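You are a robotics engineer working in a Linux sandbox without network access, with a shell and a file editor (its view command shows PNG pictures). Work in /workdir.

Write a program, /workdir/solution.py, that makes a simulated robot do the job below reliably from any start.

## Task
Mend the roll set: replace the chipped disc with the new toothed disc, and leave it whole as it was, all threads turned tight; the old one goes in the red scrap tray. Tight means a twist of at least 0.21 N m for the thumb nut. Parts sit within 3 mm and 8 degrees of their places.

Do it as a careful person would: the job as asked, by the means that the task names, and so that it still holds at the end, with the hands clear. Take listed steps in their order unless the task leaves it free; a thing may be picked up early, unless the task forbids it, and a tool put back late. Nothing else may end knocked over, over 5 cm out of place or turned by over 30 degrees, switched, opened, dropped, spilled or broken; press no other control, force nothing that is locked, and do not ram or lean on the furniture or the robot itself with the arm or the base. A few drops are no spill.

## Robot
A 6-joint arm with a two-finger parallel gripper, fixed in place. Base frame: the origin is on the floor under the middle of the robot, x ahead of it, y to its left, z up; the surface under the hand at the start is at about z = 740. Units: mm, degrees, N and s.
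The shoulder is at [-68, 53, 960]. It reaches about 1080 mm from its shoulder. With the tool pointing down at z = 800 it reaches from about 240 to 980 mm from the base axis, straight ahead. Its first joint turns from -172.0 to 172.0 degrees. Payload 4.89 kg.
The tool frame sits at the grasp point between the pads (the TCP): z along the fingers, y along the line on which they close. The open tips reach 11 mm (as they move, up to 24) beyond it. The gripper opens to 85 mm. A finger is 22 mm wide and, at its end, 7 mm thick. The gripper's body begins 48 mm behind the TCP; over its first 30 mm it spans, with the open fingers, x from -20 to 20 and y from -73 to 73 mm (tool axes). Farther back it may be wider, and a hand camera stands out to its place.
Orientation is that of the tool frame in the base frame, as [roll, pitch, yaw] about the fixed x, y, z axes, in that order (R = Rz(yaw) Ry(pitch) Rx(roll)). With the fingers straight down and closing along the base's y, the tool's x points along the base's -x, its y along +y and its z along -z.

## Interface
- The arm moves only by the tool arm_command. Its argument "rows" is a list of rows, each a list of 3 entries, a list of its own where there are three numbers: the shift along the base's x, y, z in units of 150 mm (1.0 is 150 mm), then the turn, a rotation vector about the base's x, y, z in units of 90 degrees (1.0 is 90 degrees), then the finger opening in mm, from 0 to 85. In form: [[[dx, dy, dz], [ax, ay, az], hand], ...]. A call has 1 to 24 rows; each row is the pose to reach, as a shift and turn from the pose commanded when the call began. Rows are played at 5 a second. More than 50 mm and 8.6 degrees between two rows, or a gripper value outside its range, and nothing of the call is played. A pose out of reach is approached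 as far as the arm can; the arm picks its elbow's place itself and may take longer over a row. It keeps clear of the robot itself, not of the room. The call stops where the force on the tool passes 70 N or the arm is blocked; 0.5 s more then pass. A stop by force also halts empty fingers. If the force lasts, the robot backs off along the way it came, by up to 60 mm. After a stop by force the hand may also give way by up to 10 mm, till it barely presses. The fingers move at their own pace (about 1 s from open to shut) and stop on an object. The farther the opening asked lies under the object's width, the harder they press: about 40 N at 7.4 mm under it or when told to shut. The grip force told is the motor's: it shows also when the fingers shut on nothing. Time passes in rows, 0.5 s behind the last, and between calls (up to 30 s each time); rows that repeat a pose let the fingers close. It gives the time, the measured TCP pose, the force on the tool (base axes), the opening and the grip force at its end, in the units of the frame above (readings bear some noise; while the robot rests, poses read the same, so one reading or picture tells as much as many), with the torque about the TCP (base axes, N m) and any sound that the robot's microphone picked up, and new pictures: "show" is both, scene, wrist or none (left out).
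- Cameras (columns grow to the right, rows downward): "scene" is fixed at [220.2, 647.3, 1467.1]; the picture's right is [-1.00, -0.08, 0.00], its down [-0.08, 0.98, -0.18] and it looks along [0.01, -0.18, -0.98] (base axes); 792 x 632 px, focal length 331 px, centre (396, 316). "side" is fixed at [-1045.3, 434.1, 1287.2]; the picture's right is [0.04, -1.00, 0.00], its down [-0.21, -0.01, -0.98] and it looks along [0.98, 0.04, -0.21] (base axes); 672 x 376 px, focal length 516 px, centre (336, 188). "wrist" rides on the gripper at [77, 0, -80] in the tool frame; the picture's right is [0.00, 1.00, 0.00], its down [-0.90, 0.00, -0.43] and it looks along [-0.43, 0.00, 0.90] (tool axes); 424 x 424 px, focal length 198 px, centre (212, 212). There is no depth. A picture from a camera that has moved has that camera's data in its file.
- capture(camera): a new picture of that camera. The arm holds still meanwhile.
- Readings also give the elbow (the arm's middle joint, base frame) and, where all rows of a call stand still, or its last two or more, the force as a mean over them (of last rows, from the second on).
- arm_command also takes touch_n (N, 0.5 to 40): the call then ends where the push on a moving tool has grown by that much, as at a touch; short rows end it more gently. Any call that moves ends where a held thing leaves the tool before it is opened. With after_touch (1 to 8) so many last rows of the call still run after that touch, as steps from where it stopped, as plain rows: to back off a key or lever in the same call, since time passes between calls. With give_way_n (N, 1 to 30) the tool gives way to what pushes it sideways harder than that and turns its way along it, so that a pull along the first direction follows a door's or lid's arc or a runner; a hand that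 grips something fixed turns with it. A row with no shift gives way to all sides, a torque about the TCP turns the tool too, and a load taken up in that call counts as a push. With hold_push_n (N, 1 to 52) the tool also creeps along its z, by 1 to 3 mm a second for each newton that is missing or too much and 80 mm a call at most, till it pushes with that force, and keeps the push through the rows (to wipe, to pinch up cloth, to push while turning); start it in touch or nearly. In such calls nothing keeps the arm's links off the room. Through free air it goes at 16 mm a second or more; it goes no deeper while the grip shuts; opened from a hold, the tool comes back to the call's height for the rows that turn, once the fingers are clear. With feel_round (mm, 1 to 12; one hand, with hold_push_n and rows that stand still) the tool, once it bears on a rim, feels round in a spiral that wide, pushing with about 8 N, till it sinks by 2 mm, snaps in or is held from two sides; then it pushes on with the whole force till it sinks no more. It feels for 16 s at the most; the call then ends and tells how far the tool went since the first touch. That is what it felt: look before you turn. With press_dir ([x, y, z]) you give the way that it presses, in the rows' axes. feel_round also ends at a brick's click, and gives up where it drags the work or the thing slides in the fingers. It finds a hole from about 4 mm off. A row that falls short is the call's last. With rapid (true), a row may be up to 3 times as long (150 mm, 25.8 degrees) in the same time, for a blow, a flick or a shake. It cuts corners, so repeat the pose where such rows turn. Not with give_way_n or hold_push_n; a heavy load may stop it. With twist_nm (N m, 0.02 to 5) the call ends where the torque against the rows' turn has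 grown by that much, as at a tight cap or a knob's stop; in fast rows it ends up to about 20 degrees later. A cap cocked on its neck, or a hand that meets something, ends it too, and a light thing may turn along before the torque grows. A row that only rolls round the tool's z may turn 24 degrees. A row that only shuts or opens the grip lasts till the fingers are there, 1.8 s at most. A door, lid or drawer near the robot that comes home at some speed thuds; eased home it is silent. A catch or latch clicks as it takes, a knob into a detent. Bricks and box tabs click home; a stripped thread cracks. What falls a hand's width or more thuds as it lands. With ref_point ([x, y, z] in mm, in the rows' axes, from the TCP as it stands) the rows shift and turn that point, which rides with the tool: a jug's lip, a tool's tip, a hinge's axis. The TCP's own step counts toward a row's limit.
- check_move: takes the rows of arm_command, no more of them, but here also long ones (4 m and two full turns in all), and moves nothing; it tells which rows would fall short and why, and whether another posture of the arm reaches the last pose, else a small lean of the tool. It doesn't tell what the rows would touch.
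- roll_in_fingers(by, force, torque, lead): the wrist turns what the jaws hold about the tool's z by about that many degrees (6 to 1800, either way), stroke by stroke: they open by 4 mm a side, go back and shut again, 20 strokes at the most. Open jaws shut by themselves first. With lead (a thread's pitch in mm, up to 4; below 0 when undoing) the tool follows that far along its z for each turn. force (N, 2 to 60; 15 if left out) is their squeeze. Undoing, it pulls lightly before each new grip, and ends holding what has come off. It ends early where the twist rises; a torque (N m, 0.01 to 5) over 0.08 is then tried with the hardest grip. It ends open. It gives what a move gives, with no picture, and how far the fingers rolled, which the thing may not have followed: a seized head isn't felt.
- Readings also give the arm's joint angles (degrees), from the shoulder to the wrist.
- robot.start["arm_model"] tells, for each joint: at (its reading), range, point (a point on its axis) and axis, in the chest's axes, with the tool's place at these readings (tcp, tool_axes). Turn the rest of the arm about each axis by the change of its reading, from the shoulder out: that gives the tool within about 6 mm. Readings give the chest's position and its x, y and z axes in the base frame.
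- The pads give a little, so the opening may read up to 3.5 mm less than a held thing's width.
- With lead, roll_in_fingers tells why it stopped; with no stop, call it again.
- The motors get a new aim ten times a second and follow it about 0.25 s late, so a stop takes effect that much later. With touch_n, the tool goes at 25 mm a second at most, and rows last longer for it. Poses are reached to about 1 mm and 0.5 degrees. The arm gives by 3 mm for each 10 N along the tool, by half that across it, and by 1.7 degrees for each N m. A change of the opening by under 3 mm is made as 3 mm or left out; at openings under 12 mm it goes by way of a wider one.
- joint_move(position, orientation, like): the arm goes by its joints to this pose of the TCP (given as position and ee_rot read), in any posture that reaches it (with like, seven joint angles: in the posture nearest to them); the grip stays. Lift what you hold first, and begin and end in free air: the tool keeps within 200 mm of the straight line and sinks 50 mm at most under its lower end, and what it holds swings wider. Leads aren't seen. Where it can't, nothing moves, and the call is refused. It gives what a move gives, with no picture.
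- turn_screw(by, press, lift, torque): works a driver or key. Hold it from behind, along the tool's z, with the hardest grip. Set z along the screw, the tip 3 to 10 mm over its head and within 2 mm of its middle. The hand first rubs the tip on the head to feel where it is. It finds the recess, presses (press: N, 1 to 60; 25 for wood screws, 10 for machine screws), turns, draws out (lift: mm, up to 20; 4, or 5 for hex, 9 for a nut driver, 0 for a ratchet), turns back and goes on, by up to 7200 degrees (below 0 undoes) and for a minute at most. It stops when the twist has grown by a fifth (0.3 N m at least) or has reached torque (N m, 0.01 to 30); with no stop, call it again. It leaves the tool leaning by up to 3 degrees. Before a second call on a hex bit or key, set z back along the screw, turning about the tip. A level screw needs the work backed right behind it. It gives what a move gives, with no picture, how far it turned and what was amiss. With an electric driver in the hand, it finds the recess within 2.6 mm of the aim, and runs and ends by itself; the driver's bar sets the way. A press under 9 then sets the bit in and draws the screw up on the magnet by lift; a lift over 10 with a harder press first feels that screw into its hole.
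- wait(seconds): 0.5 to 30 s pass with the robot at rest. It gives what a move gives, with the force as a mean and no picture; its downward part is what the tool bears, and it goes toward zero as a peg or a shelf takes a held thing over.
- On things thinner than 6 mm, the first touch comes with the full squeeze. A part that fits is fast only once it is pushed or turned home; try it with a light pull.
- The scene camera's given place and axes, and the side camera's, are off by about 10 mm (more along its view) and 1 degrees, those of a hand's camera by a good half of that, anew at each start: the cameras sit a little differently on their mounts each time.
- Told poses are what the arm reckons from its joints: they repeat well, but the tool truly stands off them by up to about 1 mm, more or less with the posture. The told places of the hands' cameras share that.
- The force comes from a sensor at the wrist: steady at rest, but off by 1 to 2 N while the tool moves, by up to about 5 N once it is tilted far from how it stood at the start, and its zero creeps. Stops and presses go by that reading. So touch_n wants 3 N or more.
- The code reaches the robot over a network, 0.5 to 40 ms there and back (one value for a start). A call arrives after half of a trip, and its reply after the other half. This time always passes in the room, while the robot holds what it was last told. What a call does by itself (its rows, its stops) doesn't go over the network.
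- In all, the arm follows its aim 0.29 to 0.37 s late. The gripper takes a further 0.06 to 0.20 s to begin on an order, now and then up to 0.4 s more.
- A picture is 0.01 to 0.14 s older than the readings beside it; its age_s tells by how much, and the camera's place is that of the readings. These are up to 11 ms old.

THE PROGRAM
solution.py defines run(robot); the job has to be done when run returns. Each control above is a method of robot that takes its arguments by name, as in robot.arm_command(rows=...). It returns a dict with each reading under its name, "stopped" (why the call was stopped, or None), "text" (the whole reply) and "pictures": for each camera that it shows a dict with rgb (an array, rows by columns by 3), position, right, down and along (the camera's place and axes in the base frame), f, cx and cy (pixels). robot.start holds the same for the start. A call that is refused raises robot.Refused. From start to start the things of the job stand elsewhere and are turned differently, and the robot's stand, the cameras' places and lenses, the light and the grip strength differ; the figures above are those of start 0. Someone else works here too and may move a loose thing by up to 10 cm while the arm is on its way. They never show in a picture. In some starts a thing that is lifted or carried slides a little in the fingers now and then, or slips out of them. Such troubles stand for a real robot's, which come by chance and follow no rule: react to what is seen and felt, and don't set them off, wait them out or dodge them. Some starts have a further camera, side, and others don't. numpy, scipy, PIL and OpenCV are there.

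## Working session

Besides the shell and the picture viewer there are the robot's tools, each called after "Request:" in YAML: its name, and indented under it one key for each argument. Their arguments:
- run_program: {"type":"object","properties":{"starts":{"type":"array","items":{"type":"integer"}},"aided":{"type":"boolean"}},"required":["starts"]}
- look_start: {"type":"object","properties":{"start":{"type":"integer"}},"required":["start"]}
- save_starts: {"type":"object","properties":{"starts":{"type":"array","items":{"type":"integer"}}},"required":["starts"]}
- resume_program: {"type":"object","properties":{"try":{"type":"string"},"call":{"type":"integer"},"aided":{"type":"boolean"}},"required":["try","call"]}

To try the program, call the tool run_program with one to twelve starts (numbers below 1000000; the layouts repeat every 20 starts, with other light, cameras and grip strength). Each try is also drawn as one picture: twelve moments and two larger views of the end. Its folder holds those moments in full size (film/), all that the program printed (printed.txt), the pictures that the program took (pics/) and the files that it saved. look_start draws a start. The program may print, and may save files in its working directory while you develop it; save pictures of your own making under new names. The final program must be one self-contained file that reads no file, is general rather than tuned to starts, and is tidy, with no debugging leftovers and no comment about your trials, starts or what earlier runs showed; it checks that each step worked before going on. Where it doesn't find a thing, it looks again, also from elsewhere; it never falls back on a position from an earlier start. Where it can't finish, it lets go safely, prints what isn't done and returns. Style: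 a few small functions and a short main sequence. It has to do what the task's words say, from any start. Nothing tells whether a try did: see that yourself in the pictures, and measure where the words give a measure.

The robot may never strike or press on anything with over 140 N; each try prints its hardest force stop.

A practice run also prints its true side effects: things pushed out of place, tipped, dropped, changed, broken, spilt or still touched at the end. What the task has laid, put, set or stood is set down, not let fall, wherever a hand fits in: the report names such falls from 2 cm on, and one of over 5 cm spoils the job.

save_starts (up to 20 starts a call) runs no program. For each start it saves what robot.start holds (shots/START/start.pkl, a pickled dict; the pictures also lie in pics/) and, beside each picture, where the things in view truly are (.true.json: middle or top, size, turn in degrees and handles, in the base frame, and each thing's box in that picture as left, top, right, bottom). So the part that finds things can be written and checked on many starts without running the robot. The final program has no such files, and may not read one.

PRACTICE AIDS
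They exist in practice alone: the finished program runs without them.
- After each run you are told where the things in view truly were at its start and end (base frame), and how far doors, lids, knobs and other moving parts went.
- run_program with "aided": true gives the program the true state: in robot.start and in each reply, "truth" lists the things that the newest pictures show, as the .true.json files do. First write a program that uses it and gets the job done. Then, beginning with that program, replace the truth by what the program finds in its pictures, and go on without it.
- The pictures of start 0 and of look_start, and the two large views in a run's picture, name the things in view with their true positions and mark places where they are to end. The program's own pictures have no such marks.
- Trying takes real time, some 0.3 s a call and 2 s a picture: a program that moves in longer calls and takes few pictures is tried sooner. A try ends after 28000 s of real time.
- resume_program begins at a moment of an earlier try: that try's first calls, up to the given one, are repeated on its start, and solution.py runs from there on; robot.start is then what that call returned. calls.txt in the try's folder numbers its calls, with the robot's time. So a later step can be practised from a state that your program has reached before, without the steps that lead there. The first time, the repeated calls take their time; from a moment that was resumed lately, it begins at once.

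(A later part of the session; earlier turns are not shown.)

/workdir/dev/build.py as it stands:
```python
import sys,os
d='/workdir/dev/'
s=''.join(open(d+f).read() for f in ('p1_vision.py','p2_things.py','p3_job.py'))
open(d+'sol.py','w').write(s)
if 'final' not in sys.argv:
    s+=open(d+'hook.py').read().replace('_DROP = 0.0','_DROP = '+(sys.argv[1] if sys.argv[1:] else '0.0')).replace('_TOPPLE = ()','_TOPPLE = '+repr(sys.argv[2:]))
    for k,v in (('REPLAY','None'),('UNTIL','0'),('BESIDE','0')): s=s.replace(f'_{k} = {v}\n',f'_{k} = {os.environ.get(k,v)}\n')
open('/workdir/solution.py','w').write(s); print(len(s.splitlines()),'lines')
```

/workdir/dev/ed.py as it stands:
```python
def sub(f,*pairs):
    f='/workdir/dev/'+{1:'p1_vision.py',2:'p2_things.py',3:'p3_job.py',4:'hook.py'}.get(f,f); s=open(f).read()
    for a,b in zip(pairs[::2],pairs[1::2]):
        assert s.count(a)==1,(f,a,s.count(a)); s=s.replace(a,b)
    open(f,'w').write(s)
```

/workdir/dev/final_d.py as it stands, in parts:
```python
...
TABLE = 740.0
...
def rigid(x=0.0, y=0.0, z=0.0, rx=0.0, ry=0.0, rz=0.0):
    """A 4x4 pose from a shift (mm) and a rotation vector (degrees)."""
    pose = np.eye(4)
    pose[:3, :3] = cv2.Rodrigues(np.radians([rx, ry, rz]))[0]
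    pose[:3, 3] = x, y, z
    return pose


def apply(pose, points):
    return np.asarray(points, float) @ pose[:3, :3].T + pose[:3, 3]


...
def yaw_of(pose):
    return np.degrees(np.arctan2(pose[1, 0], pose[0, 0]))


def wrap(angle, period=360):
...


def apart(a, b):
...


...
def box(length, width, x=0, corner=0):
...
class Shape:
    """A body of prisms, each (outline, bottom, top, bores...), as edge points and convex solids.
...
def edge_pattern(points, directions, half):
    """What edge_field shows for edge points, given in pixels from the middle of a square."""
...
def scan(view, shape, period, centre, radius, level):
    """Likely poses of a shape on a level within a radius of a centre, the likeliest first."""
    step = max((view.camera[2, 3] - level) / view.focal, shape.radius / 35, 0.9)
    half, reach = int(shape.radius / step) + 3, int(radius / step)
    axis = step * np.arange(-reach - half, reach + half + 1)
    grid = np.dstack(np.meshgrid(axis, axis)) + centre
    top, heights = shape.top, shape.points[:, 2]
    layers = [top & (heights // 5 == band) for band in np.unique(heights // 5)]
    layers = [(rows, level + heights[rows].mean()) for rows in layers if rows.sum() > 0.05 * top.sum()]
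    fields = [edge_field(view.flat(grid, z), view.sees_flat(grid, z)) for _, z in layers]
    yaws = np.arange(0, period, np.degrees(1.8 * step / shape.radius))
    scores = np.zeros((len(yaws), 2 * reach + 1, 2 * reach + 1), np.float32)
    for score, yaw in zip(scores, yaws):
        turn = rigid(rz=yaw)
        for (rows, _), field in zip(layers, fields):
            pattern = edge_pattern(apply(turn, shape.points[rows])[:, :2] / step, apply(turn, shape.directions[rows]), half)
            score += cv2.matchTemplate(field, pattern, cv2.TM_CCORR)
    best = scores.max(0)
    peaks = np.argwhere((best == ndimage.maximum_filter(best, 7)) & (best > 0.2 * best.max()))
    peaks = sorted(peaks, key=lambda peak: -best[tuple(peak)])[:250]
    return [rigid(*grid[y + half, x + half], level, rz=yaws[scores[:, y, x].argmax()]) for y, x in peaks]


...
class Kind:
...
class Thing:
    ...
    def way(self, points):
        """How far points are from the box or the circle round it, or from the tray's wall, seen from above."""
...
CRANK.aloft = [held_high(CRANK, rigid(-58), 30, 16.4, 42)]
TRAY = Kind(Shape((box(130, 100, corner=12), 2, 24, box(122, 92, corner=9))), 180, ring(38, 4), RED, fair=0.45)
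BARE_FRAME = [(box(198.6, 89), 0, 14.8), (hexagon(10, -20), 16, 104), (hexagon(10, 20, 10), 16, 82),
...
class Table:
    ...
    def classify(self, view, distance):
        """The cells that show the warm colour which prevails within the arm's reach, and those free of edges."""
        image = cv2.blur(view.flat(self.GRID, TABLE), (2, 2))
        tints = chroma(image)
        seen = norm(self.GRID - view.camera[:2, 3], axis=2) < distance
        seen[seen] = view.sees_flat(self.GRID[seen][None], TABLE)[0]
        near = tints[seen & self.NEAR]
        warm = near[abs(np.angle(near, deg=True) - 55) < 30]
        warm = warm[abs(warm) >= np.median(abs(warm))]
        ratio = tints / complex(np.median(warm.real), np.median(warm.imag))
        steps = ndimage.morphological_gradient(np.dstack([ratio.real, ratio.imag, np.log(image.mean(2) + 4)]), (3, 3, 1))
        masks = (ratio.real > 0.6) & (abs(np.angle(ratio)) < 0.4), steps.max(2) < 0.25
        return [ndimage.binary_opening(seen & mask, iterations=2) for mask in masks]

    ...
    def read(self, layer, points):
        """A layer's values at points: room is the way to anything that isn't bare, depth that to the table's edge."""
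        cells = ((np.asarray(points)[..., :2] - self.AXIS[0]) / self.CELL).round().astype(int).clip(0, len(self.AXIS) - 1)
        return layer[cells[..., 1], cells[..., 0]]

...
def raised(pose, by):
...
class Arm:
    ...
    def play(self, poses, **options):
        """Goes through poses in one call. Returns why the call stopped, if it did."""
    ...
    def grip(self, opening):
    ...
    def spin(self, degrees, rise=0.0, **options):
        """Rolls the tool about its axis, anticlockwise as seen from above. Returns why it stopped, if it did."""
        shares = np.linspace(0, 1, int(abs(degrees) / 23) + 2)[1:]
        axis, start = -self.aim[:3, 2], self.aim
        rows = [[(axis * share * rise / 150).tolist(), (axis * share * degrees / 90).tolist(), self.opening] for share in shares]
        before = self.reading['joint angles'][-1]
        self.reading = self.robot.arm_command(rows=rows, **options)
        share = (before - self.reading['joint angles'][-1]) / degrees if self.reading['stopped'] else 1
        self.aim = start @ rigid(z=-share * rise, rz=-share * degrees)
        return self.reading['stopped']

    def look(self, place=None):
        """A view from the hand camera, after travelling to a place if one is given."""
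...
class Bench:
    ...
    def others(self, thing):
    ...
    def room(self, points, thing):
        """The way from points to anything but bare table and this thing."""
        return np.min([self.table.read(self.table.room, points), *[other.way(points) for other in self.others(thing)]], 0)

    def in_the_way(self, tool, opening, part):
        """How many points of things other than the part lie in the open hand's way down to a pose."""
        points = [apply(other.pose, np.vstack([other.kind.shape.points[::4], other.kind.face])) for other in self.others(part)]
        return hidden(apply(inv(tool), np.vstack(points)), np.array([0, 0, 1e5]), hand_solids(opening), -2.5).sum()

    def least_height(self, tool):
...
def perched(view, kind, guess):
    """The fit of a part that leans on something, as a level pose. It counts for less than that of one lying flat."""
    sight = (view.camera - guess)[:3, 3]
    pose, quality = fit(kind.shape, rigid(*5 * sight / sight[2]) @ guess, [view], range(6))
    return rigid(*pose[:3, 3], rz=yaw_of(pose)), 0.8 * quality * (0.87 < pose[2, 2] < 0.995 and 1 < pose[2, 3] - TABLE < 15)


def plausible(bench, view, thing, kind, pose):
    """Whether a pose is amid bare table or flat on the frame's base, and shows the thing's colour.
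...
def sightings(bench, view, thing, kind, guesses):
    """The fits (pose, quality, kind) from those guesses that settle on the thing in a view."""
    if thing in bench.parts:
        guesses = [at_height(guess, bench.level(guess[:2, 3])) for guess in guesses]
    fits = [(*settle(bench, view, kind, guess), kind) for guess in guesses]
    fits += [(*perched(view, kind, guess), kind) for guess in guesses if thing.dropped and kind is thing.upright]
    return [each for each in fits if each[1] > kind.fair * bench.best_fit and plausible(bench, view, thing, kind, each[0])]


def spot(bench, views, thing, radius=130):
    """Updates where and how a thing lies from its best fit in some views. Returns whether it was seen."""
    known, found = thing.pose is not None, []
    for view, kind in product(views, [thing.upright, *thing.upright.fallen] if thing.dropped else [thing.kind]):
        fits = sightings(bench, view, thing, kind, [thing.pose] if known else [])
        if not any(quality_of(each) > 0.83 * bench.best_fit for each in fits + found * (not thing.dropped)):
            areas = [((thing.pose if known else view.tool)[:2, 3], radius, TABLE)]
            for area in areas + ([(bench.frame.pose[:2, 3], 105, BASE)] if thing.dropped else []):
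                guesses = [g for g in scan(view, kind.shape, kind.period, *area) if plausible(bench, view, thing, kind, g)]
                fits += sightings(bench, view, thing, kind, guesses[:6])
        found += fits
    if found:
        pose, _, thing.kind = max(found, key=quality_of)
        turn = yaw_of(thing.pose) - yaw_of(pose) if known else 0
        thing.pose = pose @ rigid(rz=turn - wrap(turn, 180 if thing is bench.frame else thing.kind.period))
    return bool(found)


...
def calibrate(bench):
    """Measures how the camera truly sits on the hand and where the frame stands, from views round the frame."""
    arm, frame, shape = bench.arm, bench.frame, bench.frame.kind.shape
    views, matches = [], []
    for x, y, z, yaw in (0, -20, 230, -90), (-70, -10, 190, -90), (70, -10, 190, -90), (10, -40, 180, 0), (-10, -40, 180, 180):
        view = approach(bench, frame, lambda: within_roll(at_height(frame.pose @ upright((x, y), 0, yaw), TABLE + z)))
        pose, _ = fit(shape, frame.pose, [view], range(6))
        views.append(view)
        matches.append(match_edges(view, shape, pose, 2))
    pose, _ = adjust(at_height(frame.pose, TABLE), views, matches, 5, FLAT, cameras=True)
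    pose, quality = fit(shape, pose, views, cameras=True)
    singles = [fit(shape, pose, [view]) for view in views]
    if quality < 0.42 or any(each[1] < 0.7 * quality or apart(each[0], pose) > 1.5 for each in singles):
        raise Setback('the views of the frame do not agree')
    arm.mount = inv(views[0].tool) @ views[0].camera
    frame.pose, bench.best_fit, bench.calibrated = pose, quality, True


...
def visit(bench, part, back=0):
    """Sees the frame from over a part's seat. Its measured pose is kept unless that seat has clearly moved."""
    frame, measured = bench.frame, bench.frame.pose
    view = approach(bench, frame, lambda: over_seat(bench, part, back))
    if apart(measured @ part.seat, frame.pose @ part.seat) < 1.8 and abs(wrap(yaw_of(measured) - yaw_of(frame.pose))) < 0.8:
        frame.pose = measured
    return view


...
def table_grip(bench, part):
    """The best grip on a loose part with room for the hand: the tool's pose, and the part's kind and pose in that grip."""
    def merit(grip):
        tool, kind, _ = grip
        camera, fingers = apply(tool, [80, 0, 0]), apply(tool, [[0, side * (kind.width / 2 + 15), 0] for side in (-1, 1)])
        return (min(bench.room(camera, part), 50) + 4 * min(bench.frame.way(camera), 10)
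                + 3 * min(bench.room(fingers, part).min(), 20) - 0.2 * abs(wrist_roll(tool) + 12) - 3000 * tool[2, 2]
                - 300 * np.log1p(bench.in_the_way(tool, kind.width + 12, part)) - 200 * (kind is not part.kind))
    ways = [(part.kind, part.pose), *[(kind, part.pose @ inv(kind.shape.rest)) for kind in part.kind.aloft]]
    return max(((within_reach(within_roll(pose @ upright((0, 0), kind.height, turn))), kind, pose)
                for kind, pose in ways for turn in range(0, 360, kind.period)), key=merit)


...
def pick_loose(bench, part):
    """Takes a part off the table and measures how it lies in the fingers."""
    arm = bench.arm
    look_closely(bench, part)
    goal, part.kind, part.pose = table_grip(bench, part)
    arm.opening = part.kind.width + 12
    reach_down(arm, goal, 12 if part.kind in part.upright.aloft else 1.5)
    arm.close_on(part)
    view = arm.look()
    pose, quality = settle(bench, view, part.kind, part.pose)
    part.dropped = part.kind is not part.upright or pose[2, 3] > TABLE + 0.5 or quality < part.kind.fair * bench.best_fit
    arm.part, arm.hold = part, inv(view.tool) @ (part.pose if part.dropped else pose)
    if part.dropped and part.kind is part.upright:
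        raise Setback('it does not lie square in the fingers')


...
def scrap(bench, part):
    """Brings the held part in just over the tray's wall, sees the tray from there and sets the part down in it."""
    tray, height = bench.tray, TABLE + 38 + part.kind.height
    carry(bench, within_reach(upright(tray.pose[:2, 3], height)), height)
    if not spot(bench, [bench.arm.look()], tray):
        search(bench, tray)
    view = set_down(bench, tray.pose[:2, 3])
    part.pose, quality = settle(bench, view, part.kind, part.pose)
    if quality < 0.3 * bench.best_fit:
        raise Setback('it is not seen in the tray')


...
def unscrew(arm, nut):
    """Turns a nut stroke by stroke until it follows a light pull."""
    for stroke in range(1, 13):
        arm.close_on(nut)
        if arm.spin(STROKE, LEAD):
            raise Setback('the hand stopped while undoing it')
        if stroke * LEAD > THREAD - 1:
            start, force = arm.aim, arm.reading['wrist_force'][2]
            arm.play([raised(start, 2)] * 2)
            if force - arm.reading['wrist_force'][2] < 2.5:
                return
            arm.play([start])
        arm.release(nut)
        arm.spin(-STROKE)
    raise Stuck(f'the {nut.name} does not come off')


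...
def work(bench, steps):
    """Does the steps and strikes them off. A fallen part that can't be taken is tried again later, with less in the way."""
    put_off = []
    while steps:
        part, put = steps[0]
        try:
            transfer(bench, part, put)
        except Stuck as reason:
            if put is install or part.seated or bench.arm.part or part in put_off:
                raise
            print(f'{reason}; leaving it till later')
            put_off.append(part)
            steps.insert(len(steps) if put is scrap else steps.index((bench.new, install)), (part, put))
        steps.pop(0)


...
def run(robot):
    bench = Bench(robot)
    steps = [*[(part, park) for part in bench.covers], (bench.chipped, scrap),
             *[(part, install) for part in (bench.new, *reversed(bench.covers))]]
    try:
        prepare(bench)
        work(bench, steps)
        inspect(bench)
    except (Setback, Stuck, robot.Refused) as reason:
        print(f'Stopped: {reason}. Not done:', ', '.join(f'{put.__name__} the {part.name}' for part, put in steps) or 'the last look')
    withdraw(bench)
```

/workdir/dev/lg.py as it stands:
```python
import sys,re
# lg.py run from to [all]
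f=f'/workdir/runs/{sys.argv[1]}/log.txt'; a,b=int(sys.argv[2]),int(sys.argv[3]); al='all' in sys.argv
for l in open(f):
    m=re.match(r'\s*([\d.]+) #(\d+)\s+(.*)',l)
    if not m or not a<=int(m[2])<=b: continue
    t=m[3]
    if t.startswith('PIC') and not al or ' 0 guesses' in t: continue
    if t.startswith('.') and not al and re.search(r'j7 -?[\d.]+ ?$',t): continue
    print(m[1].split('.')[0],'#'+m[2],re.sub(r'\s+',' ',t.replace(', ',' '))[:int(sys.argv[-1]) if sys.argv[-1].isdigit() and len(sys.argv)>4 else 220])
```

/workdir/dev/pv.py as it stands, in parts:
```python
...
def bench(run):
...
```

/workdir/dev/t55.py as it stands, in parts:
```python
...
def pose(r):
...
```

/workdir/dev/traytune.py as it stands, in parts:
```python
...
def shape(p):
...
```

Request:
run_program:
  starts: [707]

```text
start 707: the program ran to its end; ended at 292 s after 113 calls; force stops 0; side effects: rolls nut1 is still touched; picture: runs/040_start707/film.png
truly, at the start (base frame, mm): roll frame middle [509.0, 599.0, 792.0], turned -85.0 degrees; drive gear middle [507.0, 619.0, 761.0], turned -85.0 degrees; drive gear middle [510.0, 580.0, 761.0], turned -75.0 degrees; toothed disc middle [507.0, 619.0, 771.0], turned -85.0 degrees; toothed disc middle [351.0, 457.0, 745.0], turned -60.0 degrees; toothed disc middle [507.0, 619.0, 791.0], turned -85.0 degrees; bearing plate middle [509.0, 599.0, 810.0], turned -85.0 degrees; hand crank middle [480.0, 617.0, 842.0], turned -85.0 degrees; thumb nut middle [503.0, 675.0, 814.0], turned -85.0 degrees; thumb nut middle [515.0, 524.0, 814.0], turned -85.0 degrees; chipped disc middle [510.0, 579.0, 781.0], turned -75.0 degrees; red scrap tray top [629.0, 388.0, 744.0], turned -48.0 degrees
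truly, at the end (base frame, mm): roll frame middle [509.0, 599.0, 792.0], turned -85.0 degrees; drive gear middle [507.0, 619.0, 761.0], turned -85.0 degrees; drive gear middle [510.0, 580.0, 761.0], turned -75.0 degrees; toothed disc middle [507.0, 619.0, 771.0], turned -85.0 degrees; toothed disc middle [351.0, 457.0, 745.0], turned -60.0 degrees; toothed disc middle [507.0, 619.0, 791.0], turned -85.0 degrees; bearing plate middle [509.0, 599.0, 810.0], turned -85.0 degrees; hand crank middle [320.0, 596.0, 760.0], turned -24.0 degrees; thumb nut middle [451.0, 421.0, 747.0], turned -167.0 degrees; thumb nut middle [515.0, 524.0, 820.0], turned 75.0 degrees; chipped disc middle [510.0, 579.0, 781.0], turned -75.0 degrees; red scrap tray top [629.0, 388.0, 744.0], turned -48.0 degrees; scrap tray middle [629.0, 388.0, 752.0], turned -48.0 degrees; leaflet middle [646.0, 779.0, 873.0], turned -48.0 degrees
cut off
end t 291.7 cpu 78
```

```bash
cd /workdir/dev; cp final_d.py ../solution.py; python3 lg.py 040_start707 48 84 all 170
```

```text
152 #48 . 2 [502.0 675.2 854.5] [-179.8 -0.1 67.3] F [-0.6 0.6 0.8] T 0.0 w 41.7 0.0 j7 159.8 
153 #49 . 1 [501.9 675.1 854.5] [-179.8 -0.1 67.3] F [-0.3 0.2 0.8] T 0.01 w 41.7 0.0 j7 159.8 
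155 #50 . 6 {'touch_n': 5} [502.5 675.3 831.9] [-179.8 -0.1 67.3] F [-0.3 0.5 0.7] T 0.03 w 41.7 0.1 j7 159.8 
155 #50 > unscrew left thumb nut
156 #51 . 1 [502.8 675.1 832.0] [179.7 0.1 67.3] F [1.1 0.9 0.8] T 0.09 w 30.0 35.7 j7 160.0 
159 #52 . 14 [502.8 675.1 833.0] [179.9 0.1 27.1] F [-0.6 0.0 -0.1] T -0.02 w 30.0 35.9 j7 -159.9 
161 #53 . 1 [502.9 675.3 833.5] [179.9 0.1 27.1] F [0.4 0.4 0.9] T 0.0 w 40.8 0.1 j7 -159.9 
164 #54 . 14 [502.7 675.1 833.4] [-179.9 0.0 67.1] F [-0.4 0.5 -0.4] T 0.01 w 40.8 0.1 j7 160.0 
165 #55 . 1 [502.9 675.2 833.5] [-179.9 0.0 67.1] F [0.3 0.9 -0.2] T -0.02 w 29.1 32.9 j7 160.1 
169 #56 . 14 [502.9 675.3 835.0] [-179.9 0.2 27.2] F [0.9 0.9 0.3] T -0.04 w 29.1 33.1 j7 -160.0 
170 #57 . 1 [502.9 675.3 835.0] [-179.9 0.2 27.2] F [0.1 0.8 0.0] T -0.01 w 40.5 0.1 j7 -160.0 
173 #58 . 14 [502.9 675.3 835.2] [180.0 0.4 67.0] F [-0.1 0.5 0.1] T 0.01 w 40.5 0.0 j7 160.2 
175 #59 . 1 [502.9 675.3 835.4] [180.0 0.4 67.0] F [-0.7 1.2 0.1] T 0.0 w 29.7 36.2 j7 160.2 
178 #60 . 14 [502.6 675.1 836.4] [-179.9 0.2 27.2] F [0.2 0.2 2.3] T -0.03 w 29.7 36.6 j7 -160.1 
179 #61 . 1 [502.5 675.1 835.9] [-179.9 0.2 27.2] F [0.0 0.9 0.4] T 0.02 w 40.8 0.1 j7 -160.1 
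183 #62 . 14 [502.6 674.9 835.5] [-179.9 0.3 67.1] F [-0.3 0.9 0.1] T 0.0 w 40.8 0.0 j7 160.1 
184 #63 . 1 [502.8 674.9 835.7] [-180.0 0.3 67.1] F [0.7 0.1 0.3] T -0.01 w 30.0 35.8 j7 160.1 
187 #64 . 14 [502.3 674.9 836.8] [180.0 0.2 27.1] F [0.7 0.3 0.1] T -0.02 w 30.0 35.7 j7 -159.9 
189 #65 . 1 [502.3 674.9 836.8] [180.0 0.2 27.1] F [0.6 0.3 0.0] T 0.01 w 40.8 0.1 j7 -160.0 
192 #66 . 14 [502.1 674.9 837.1] [180.0 0.0 67.2] F [0.1 0.4 0.2] T 0.0 w 40.8 0.1 j7 160.0 
194 #67 . 1 [502.4 674.8 837.2] [179.9 0.0 67.3] F [2.0 -0.3 1.1] T 0.01 w 29.1 32.5 j7 159.9 
197 #68 . 14 [502.6 674.9 838.2] [-179.9 0.1 27.2] F [0.3 0.7 -0.1] T -0.03 w 29.1 32.6 j7 -160.0 
198 #69 . 1 [502.6 674.9 838.3] [-179.9 0.1 27.2] F [0.4 0.7 0.0] T 0.0 w 40.5 0.1 j7 -160.0 
202 #70 . 14 [502.5 674.7 837.8] [-179.9 0.2 67.0] F [-0.1 0.9 0.2] T -0.01 w 40.5 0.3 j7 160.2 
203 #71 . 1 [502.7 674.8 838.0] [180.0 0.2 67.2] F [0.6 -0.5 0.5] T 0.0 w 29.7 36.5 j7 160.0 
206 #72 . 14 [502.6 675.0 839.1] [-179.9 0.3 27.0] F [0.0 0.4 0.1] T -0.03 w 29.7 37.1 j7 -159.9 
207 #73 . 2 [502.6 675.0 839.1] [-179.9 0.3 27.1] F [0.0 0.8 -5.5] T -0.01 w 29.7 36.5 j7 -160.0 
208 #74 . 1 [502.6 675.0 839.1] [-179.9 0.3 27.1] F [-0.2 -0.2 -1.2] T -0.01 w 29.7 36.6 j7 -160.0 
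210 #75 . 1 [502.6 675.0 839.1] [-179.9 0.3 27.1] F [0.1 1.0 0.1] T 0.0 w 40.8 0.1 j7 -160.0 
213 #76 . 14 [502.3 674.8 839.3] [-180.0 0.2 66.9] F [1.1 -0.2 0.7] T -0.01 w 40.8 0.1 j7 160.3 
214 #77 . 1 [503.1 675.6 839.4] [180.0 0.2 67.4] F [-0.3 0.9 1.0] T 0.01 w 30.0 34.9 j7 159.8 
218 #78 . 14 [502.8 675.4 840.4] [180.0 0.0 27.3] F [0.6 0.0 0.4] T 0.0 w 30.0 35.2 j7 -160.1 
219 #79 . 2 [502.8 675.4 842.3] [180.0 0.0 27.2] F [0.0 0.2 -0.7] T -0.01 w 30.0 35.5 j7 -160.0 
220 #80 . 3 {'touch_n': 25} [502.8 675.4 850.1] [180.0 0.1 27.2] F [-0.2 0.5 -0.5] T -0.02 w 30.0 35.5 j7 -160.0 
220 #80 > park left thumb nut
224 #81 . 14 [450.4 419.8 781.4] [-179.9 0.4 13.9] F [0.2 1.2 -0.8] T 0.01 w 30.0 35.5 j7 -160.4 
228 #82 . 20 [450.7 420.1 781.2] [-179.9 0.0 -132.8] F [0.2 0.7 0.4] T -0.01 w 30.0 36.0 j7 -13.6 
229 #83 . 1 [450.8 420.1 781.3] [-179.9 0.0 -132.7] F [-0.3 0.5 0.3] T 0.0 w 30.0 35.2 j7 -13.7 
232 #84 . 10 {'touch_n': 4} [450.3 420.2 765.6] [-179.9 0.0 -132.7] F [0.5 0.4 0.6] T 0.01 w 30.0 35.0 j7 -13.7 stopped in row 9: the force on the tool changed by as much as was 
```

```bash
cd /workdir/dev; mkdir -p keep_d; cp p1_vision.py p2_things.py p3_job.py keep_d/; cat > e40.py <<'E'
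from ed import sub
sub(2,"TRAY = Kind(Shape((box(130, 100, corner=12), 2, 24, box(122, 92, corner=9))), 180","TRAY = Kind(Shape((box(129, 99, corner=11), 5, 24.5, box(122, 92, corner=8))), 180")
sub(3,'''    """Brings the held part in just over the tray's wall, sees the tray from there and sets the part down in it."""''',
'''    """Brings the held part in just over the tray's wall, sees that the tray is still there and sets the part in it."""''',
"    if not spot(bench, [bench.arm.look()], tray):\n","    if not sightings(bench, bench.arm.look(), tray, TRAY, [tray.pose]):\n",
"arm.play([raised(start, 2)] * 2)","arm.play([raised(start, 3)] * 2)",
"if force - arm.reading['wrist_force'][2] < 2.5:","if force - arm.reading['wrist_force'][2] < 3:")
sub(1,"""            pattern = edge_pattern(apply(turn, shape.points[rows])[:, :2] / step, apply(turn, shape.directions[rows]), half)
            score += cv2.matchTemplate(field, pattern, cv2.TM_CCORR)
""","""            points, directions = apply(turn, shape.points[rows])[:, :2] / step, apply(turn, shape.directions[rows])
            score += cv2.matchTemplate(field, edge_pattern(points, directions, half), cv2.TM_CCORR)
""")
sub(2,"""        steps = ndimage.morphological_gradient(np.dstack([ratio.real, ratio.imag, np.log(image.mean(2) + 4)]), (3, 3, 1))
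""","""        layers = np.dstack([ratio.real, ratio.imag, np.log(image.mean(2) + 4)])
        steps = ndimage.morphological_gradient(layers, (3, 3, 1))
""","""        cells = ((np.asarray(points)[..., :2] - self.AXIS[0]) / self.CELL).round().astype(int).clip(0, len(self.AXIS) - 1)
""","""        cells = (np.asarray(points)[..., :2] - self.AXIS[0]) / self.CELL
        cells = cells.round().astype(int).clip(0, len(self.AXIS) - 1)
""","""        rows = [[(axis * share * rise / 150).tolist(), (axis * share * degrees / 90).tolist(), self.opening] for share in shares]
""","""        rows = [[(axis * share * rise / 150).tolist(), (axis * share * degrees / 90).tolist(), self.opening]
                for share in shares]
""")
sub(3,"""        return np.min([self.table.read(self.table.room, points), *[other.way(points) for other in self.others(thing)]], 0)
""","""        ways = [other.way(points) for other in self.others(thing)]
        return np.min([self.table.read(self.table.room, points), *ways], 0)
""","""        points = [apply(other.pose, np.vstack([other.kind.shape.points[::4], other.kind.face])) for other in self.others(part)]
""","""        points = [apply(other.pose, np.vstack([other.kind.shape.points[::4], other.kind.face]))
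                  for other in self.others(part)]
""","""    return rigid(*pose[:3, 3], rz=yaw_of(pose)), 0.8 * quality * (0.87 < pose[2, 2] < 0.995 and 1 < pose[2, 3] - TABLE < 15)
""","""    leaning = 0.87 < pose[2, 2] < 0.995 and 1 < pose[2, 3] - TABLE < 15
    return rigid(*pose[:3, 3], rz=yaw_of(pose)), 0.8 * quality * leaning
""","""    return [each for each in fits if each[1] > kind.fair * bench.best_fit and plausible(bench, view, thing, kind, each[0])]
""","""    return [(pose, quality, kind) for pose, quality, kind in fits
            if quality > kind.fair * bench.best_fit and plausible(bench, view, thing, kind, pose)]
""","""                guesses = [g for g in scan(view, kind.shape, kind.period, *area) if plausible(bench, view, thing, kind, g)]
""","""                guesses = [guess for guess in scan(view, kind.shape, kind.period, *area)
                           if plausible(bench, view, thing, kind, guess)]
""","""    for x, y, z, yaw in (0, -20, 230, -90), (-70, -10, 190, -90), (70, -10, 190, -90), (10, -40, 180, 0), (-10, -40, 180, 180):
""","""    stances = (0, -20, 230, -90), (-70, -10, 190, -90), (70, -10, 190, -90), (10, -40, 180, 0), (-10, -40, 180, 180)
    for x, y, z, yaw in stances:
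""","""    if apart(measured @ part.seat, frame.pose @ part.seat) < 1.8 and abs(wrap(yaw_of(measured) - yaw_of(frame.pose))) < 0.8:
""","""    shift, turn = apart(measured @ part.seat, frame.pose @ part.seat), wrap(yaw_of(measured) - yaw_of(frame.pose))
    if shift < 1.8 and abs(turn) < 0.8:
""",'''    """The best grip on a loose part with room for the hand: the tool's pose, and the part's kind and pose in that grip."""''',
'''    """The grip on a loose part with most room for the hand: the tool's pose, and the part's kind and pose in it."""''',
"""        camera, fingers = apply(tool, [80, 0, 0]), apply(tool, [[0, side * (kind.width / 2 + 15), 0] for side in (-1, 1)])
""","""        camera = apply(tool, [80, 0, 0])
        fingers = apply(tool, [[0, side * (kind.width / 2 + 15), 0] for side in (-1, 1)])
""","""    part.dropped = part.kind is not part.upright or pose[2, 3] > TABLE + 0.5 or quality < part.kind.fair * bench.best_fit
""","""    square = pose[2, 3] <= TABLE + 0.5 and quality >= part.kind.fair * bench.best_fit
    part.dropped = part.kind is not part.upright or not square
""",'''    """Does the steps and strikes them off. A fallen part that can't be taken is tried again later, with less in the way."""''',
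'''    """Does the steps and strikes them off. A fallen part that can't be taken is tried later, with less in the way."""''',
"""        print(f'Stopped: {reason}. Not done:', ', '.join(f'{put.__name__} the {part.name}' for part, put in steps) or 'the last look')
""","""        left = ', '.join(f'{put.__name__} the {part.name}' for part, put in steps) or 'the last look'
        print(f'Stopped: {reason}. Not done: {left}')
""")
E
python3 e40.py && python3 build.py final && awk 'length>120 {print FILENAME": "FNR": "length}' ../solution.py; diff final_d.py ../solution.py | grep -c '^[<>]'
python3 - <<'E'
import ast,re
s=open('/workdir/solution.py').read(); t=ast.parse(s)
names=[n.id for n in ast.walk(t) if isinstance(n,ast.Name) and isinstance(n.ctx,ast.Load)]+[n.attr for n in ast.walk(t) if isinstance(n,ast.Attribute) and isinstance(n.ctx,ast.Load)]
defs={n.name for n in ast.walk(t) if isinstance(n,(ast.FunctionDef,ast.ClassDef))}|{n.id for n in ast.walk(t) if isinstance(n,ast.Name) and isinstance(n.ctx,ast.Store)}|{a.asname or a.name for n in ast.walk(t) if isinstance(n,(ast.Import,ast.ImportFrom)) for a in n.names}
print('unused',sorted(defs-set(names)))
import builtins
args={a.arg for n in ast.walk(t) if isinstance(n,ast.arguments) for a in n.args+[x for x in(n.vararg,n.kwarg) if x]}|{n.name for n in ast.walk(t) if isinstance(n,ast.ExceptHandler)}
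print('undefined',sorted({n.id for n in ast.walk(t) if isinstance(n,ast.Name)}-defs-args-set(dir(builtins))))
E
python3 traylow3.py | sed 's/np.float64//g'
```

```text
1276 lines
57
unused ['_', '__init__', '__post_init__', 'run', 'score']
undefined []
700 known ((1.4), (-0.1)) fit ((2.6), (-0.1)) 0.68 plaus True seen 0.61 [165.  69.  64.] (0.84+0.08j) True ((2.6), (-0.1))
701 known ((1.5), (0.1)) fit ((2.7), (-0.2)) 0.69 plaus True seen 0.58 [158.  73.  70.] (0.75+0.04j) True ((2.7), (-0.2))
702 known ((2.0), (2.2)) fit ((1.5), (2.2)) 0.45 plaus True seen 0.61 [146.  72.  67.] (0.67+0.07j) True ((2.1), (0.9))
703 known ((1.7), (-0.5)) fit ((0.6), (0.0)) 0.61 plaus True seen 0.61 [153.  70.  67.] (0.75+0.04j) True ((1.1), (-0.0))
704 known ((1.4), (-0.3)) fit ((1.7), (-0.3)) 0.67 plaus True seen 0.58 [164.  73.  68.] (0.78+0.06j) True ((1.7), (-0.3))
705 known ((1.0), (0.4)) fit ((1.9), (-1.1)) 0.51 plaus True seen 0.61 [147.  60.  54.] (0.85+0.1j) True ((5.2), (0.4))
707 known ((0.6), (-0.5)) fit ((1.3), (-0.4)) 0.78 plaus True seen 0.58 [106.  49.  48.] (0.73+0.03j) True ((1.3), (-0.4))
708 known ((2.0), (0.2)) fit ((1.7), (0.3)) 0.62 plaus True seen 0.61 [121.  53.  51.] (0.79+0.04j) True ((1.7), (0.3))
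709 known ((0.9), (-0.1)) fit ((1.2), (-0.3)) 0.66 plaus True seen 0.61 [139.  58.  57.] (0.83+0.01j) True ((1.2), (-0.3))
710 known ((1.5), (0.1)) fit ((1.0), (0.1)) 0.66 plaus True seen 0.58 [107.  45.  46.] (0.81-0.01j) True ((1.0), (0.1))
711 known ((2.3), (0.1)) fit ((1.3), (0.5)) 0.73 plaus True seen 0.58 [109.  53.  54.] (0.68-0.02j) True ((1.3), (0.5))
```

```bash
cd /workdir/dev; cp ../solution.py final_e.py
```

```text
(no output)
```

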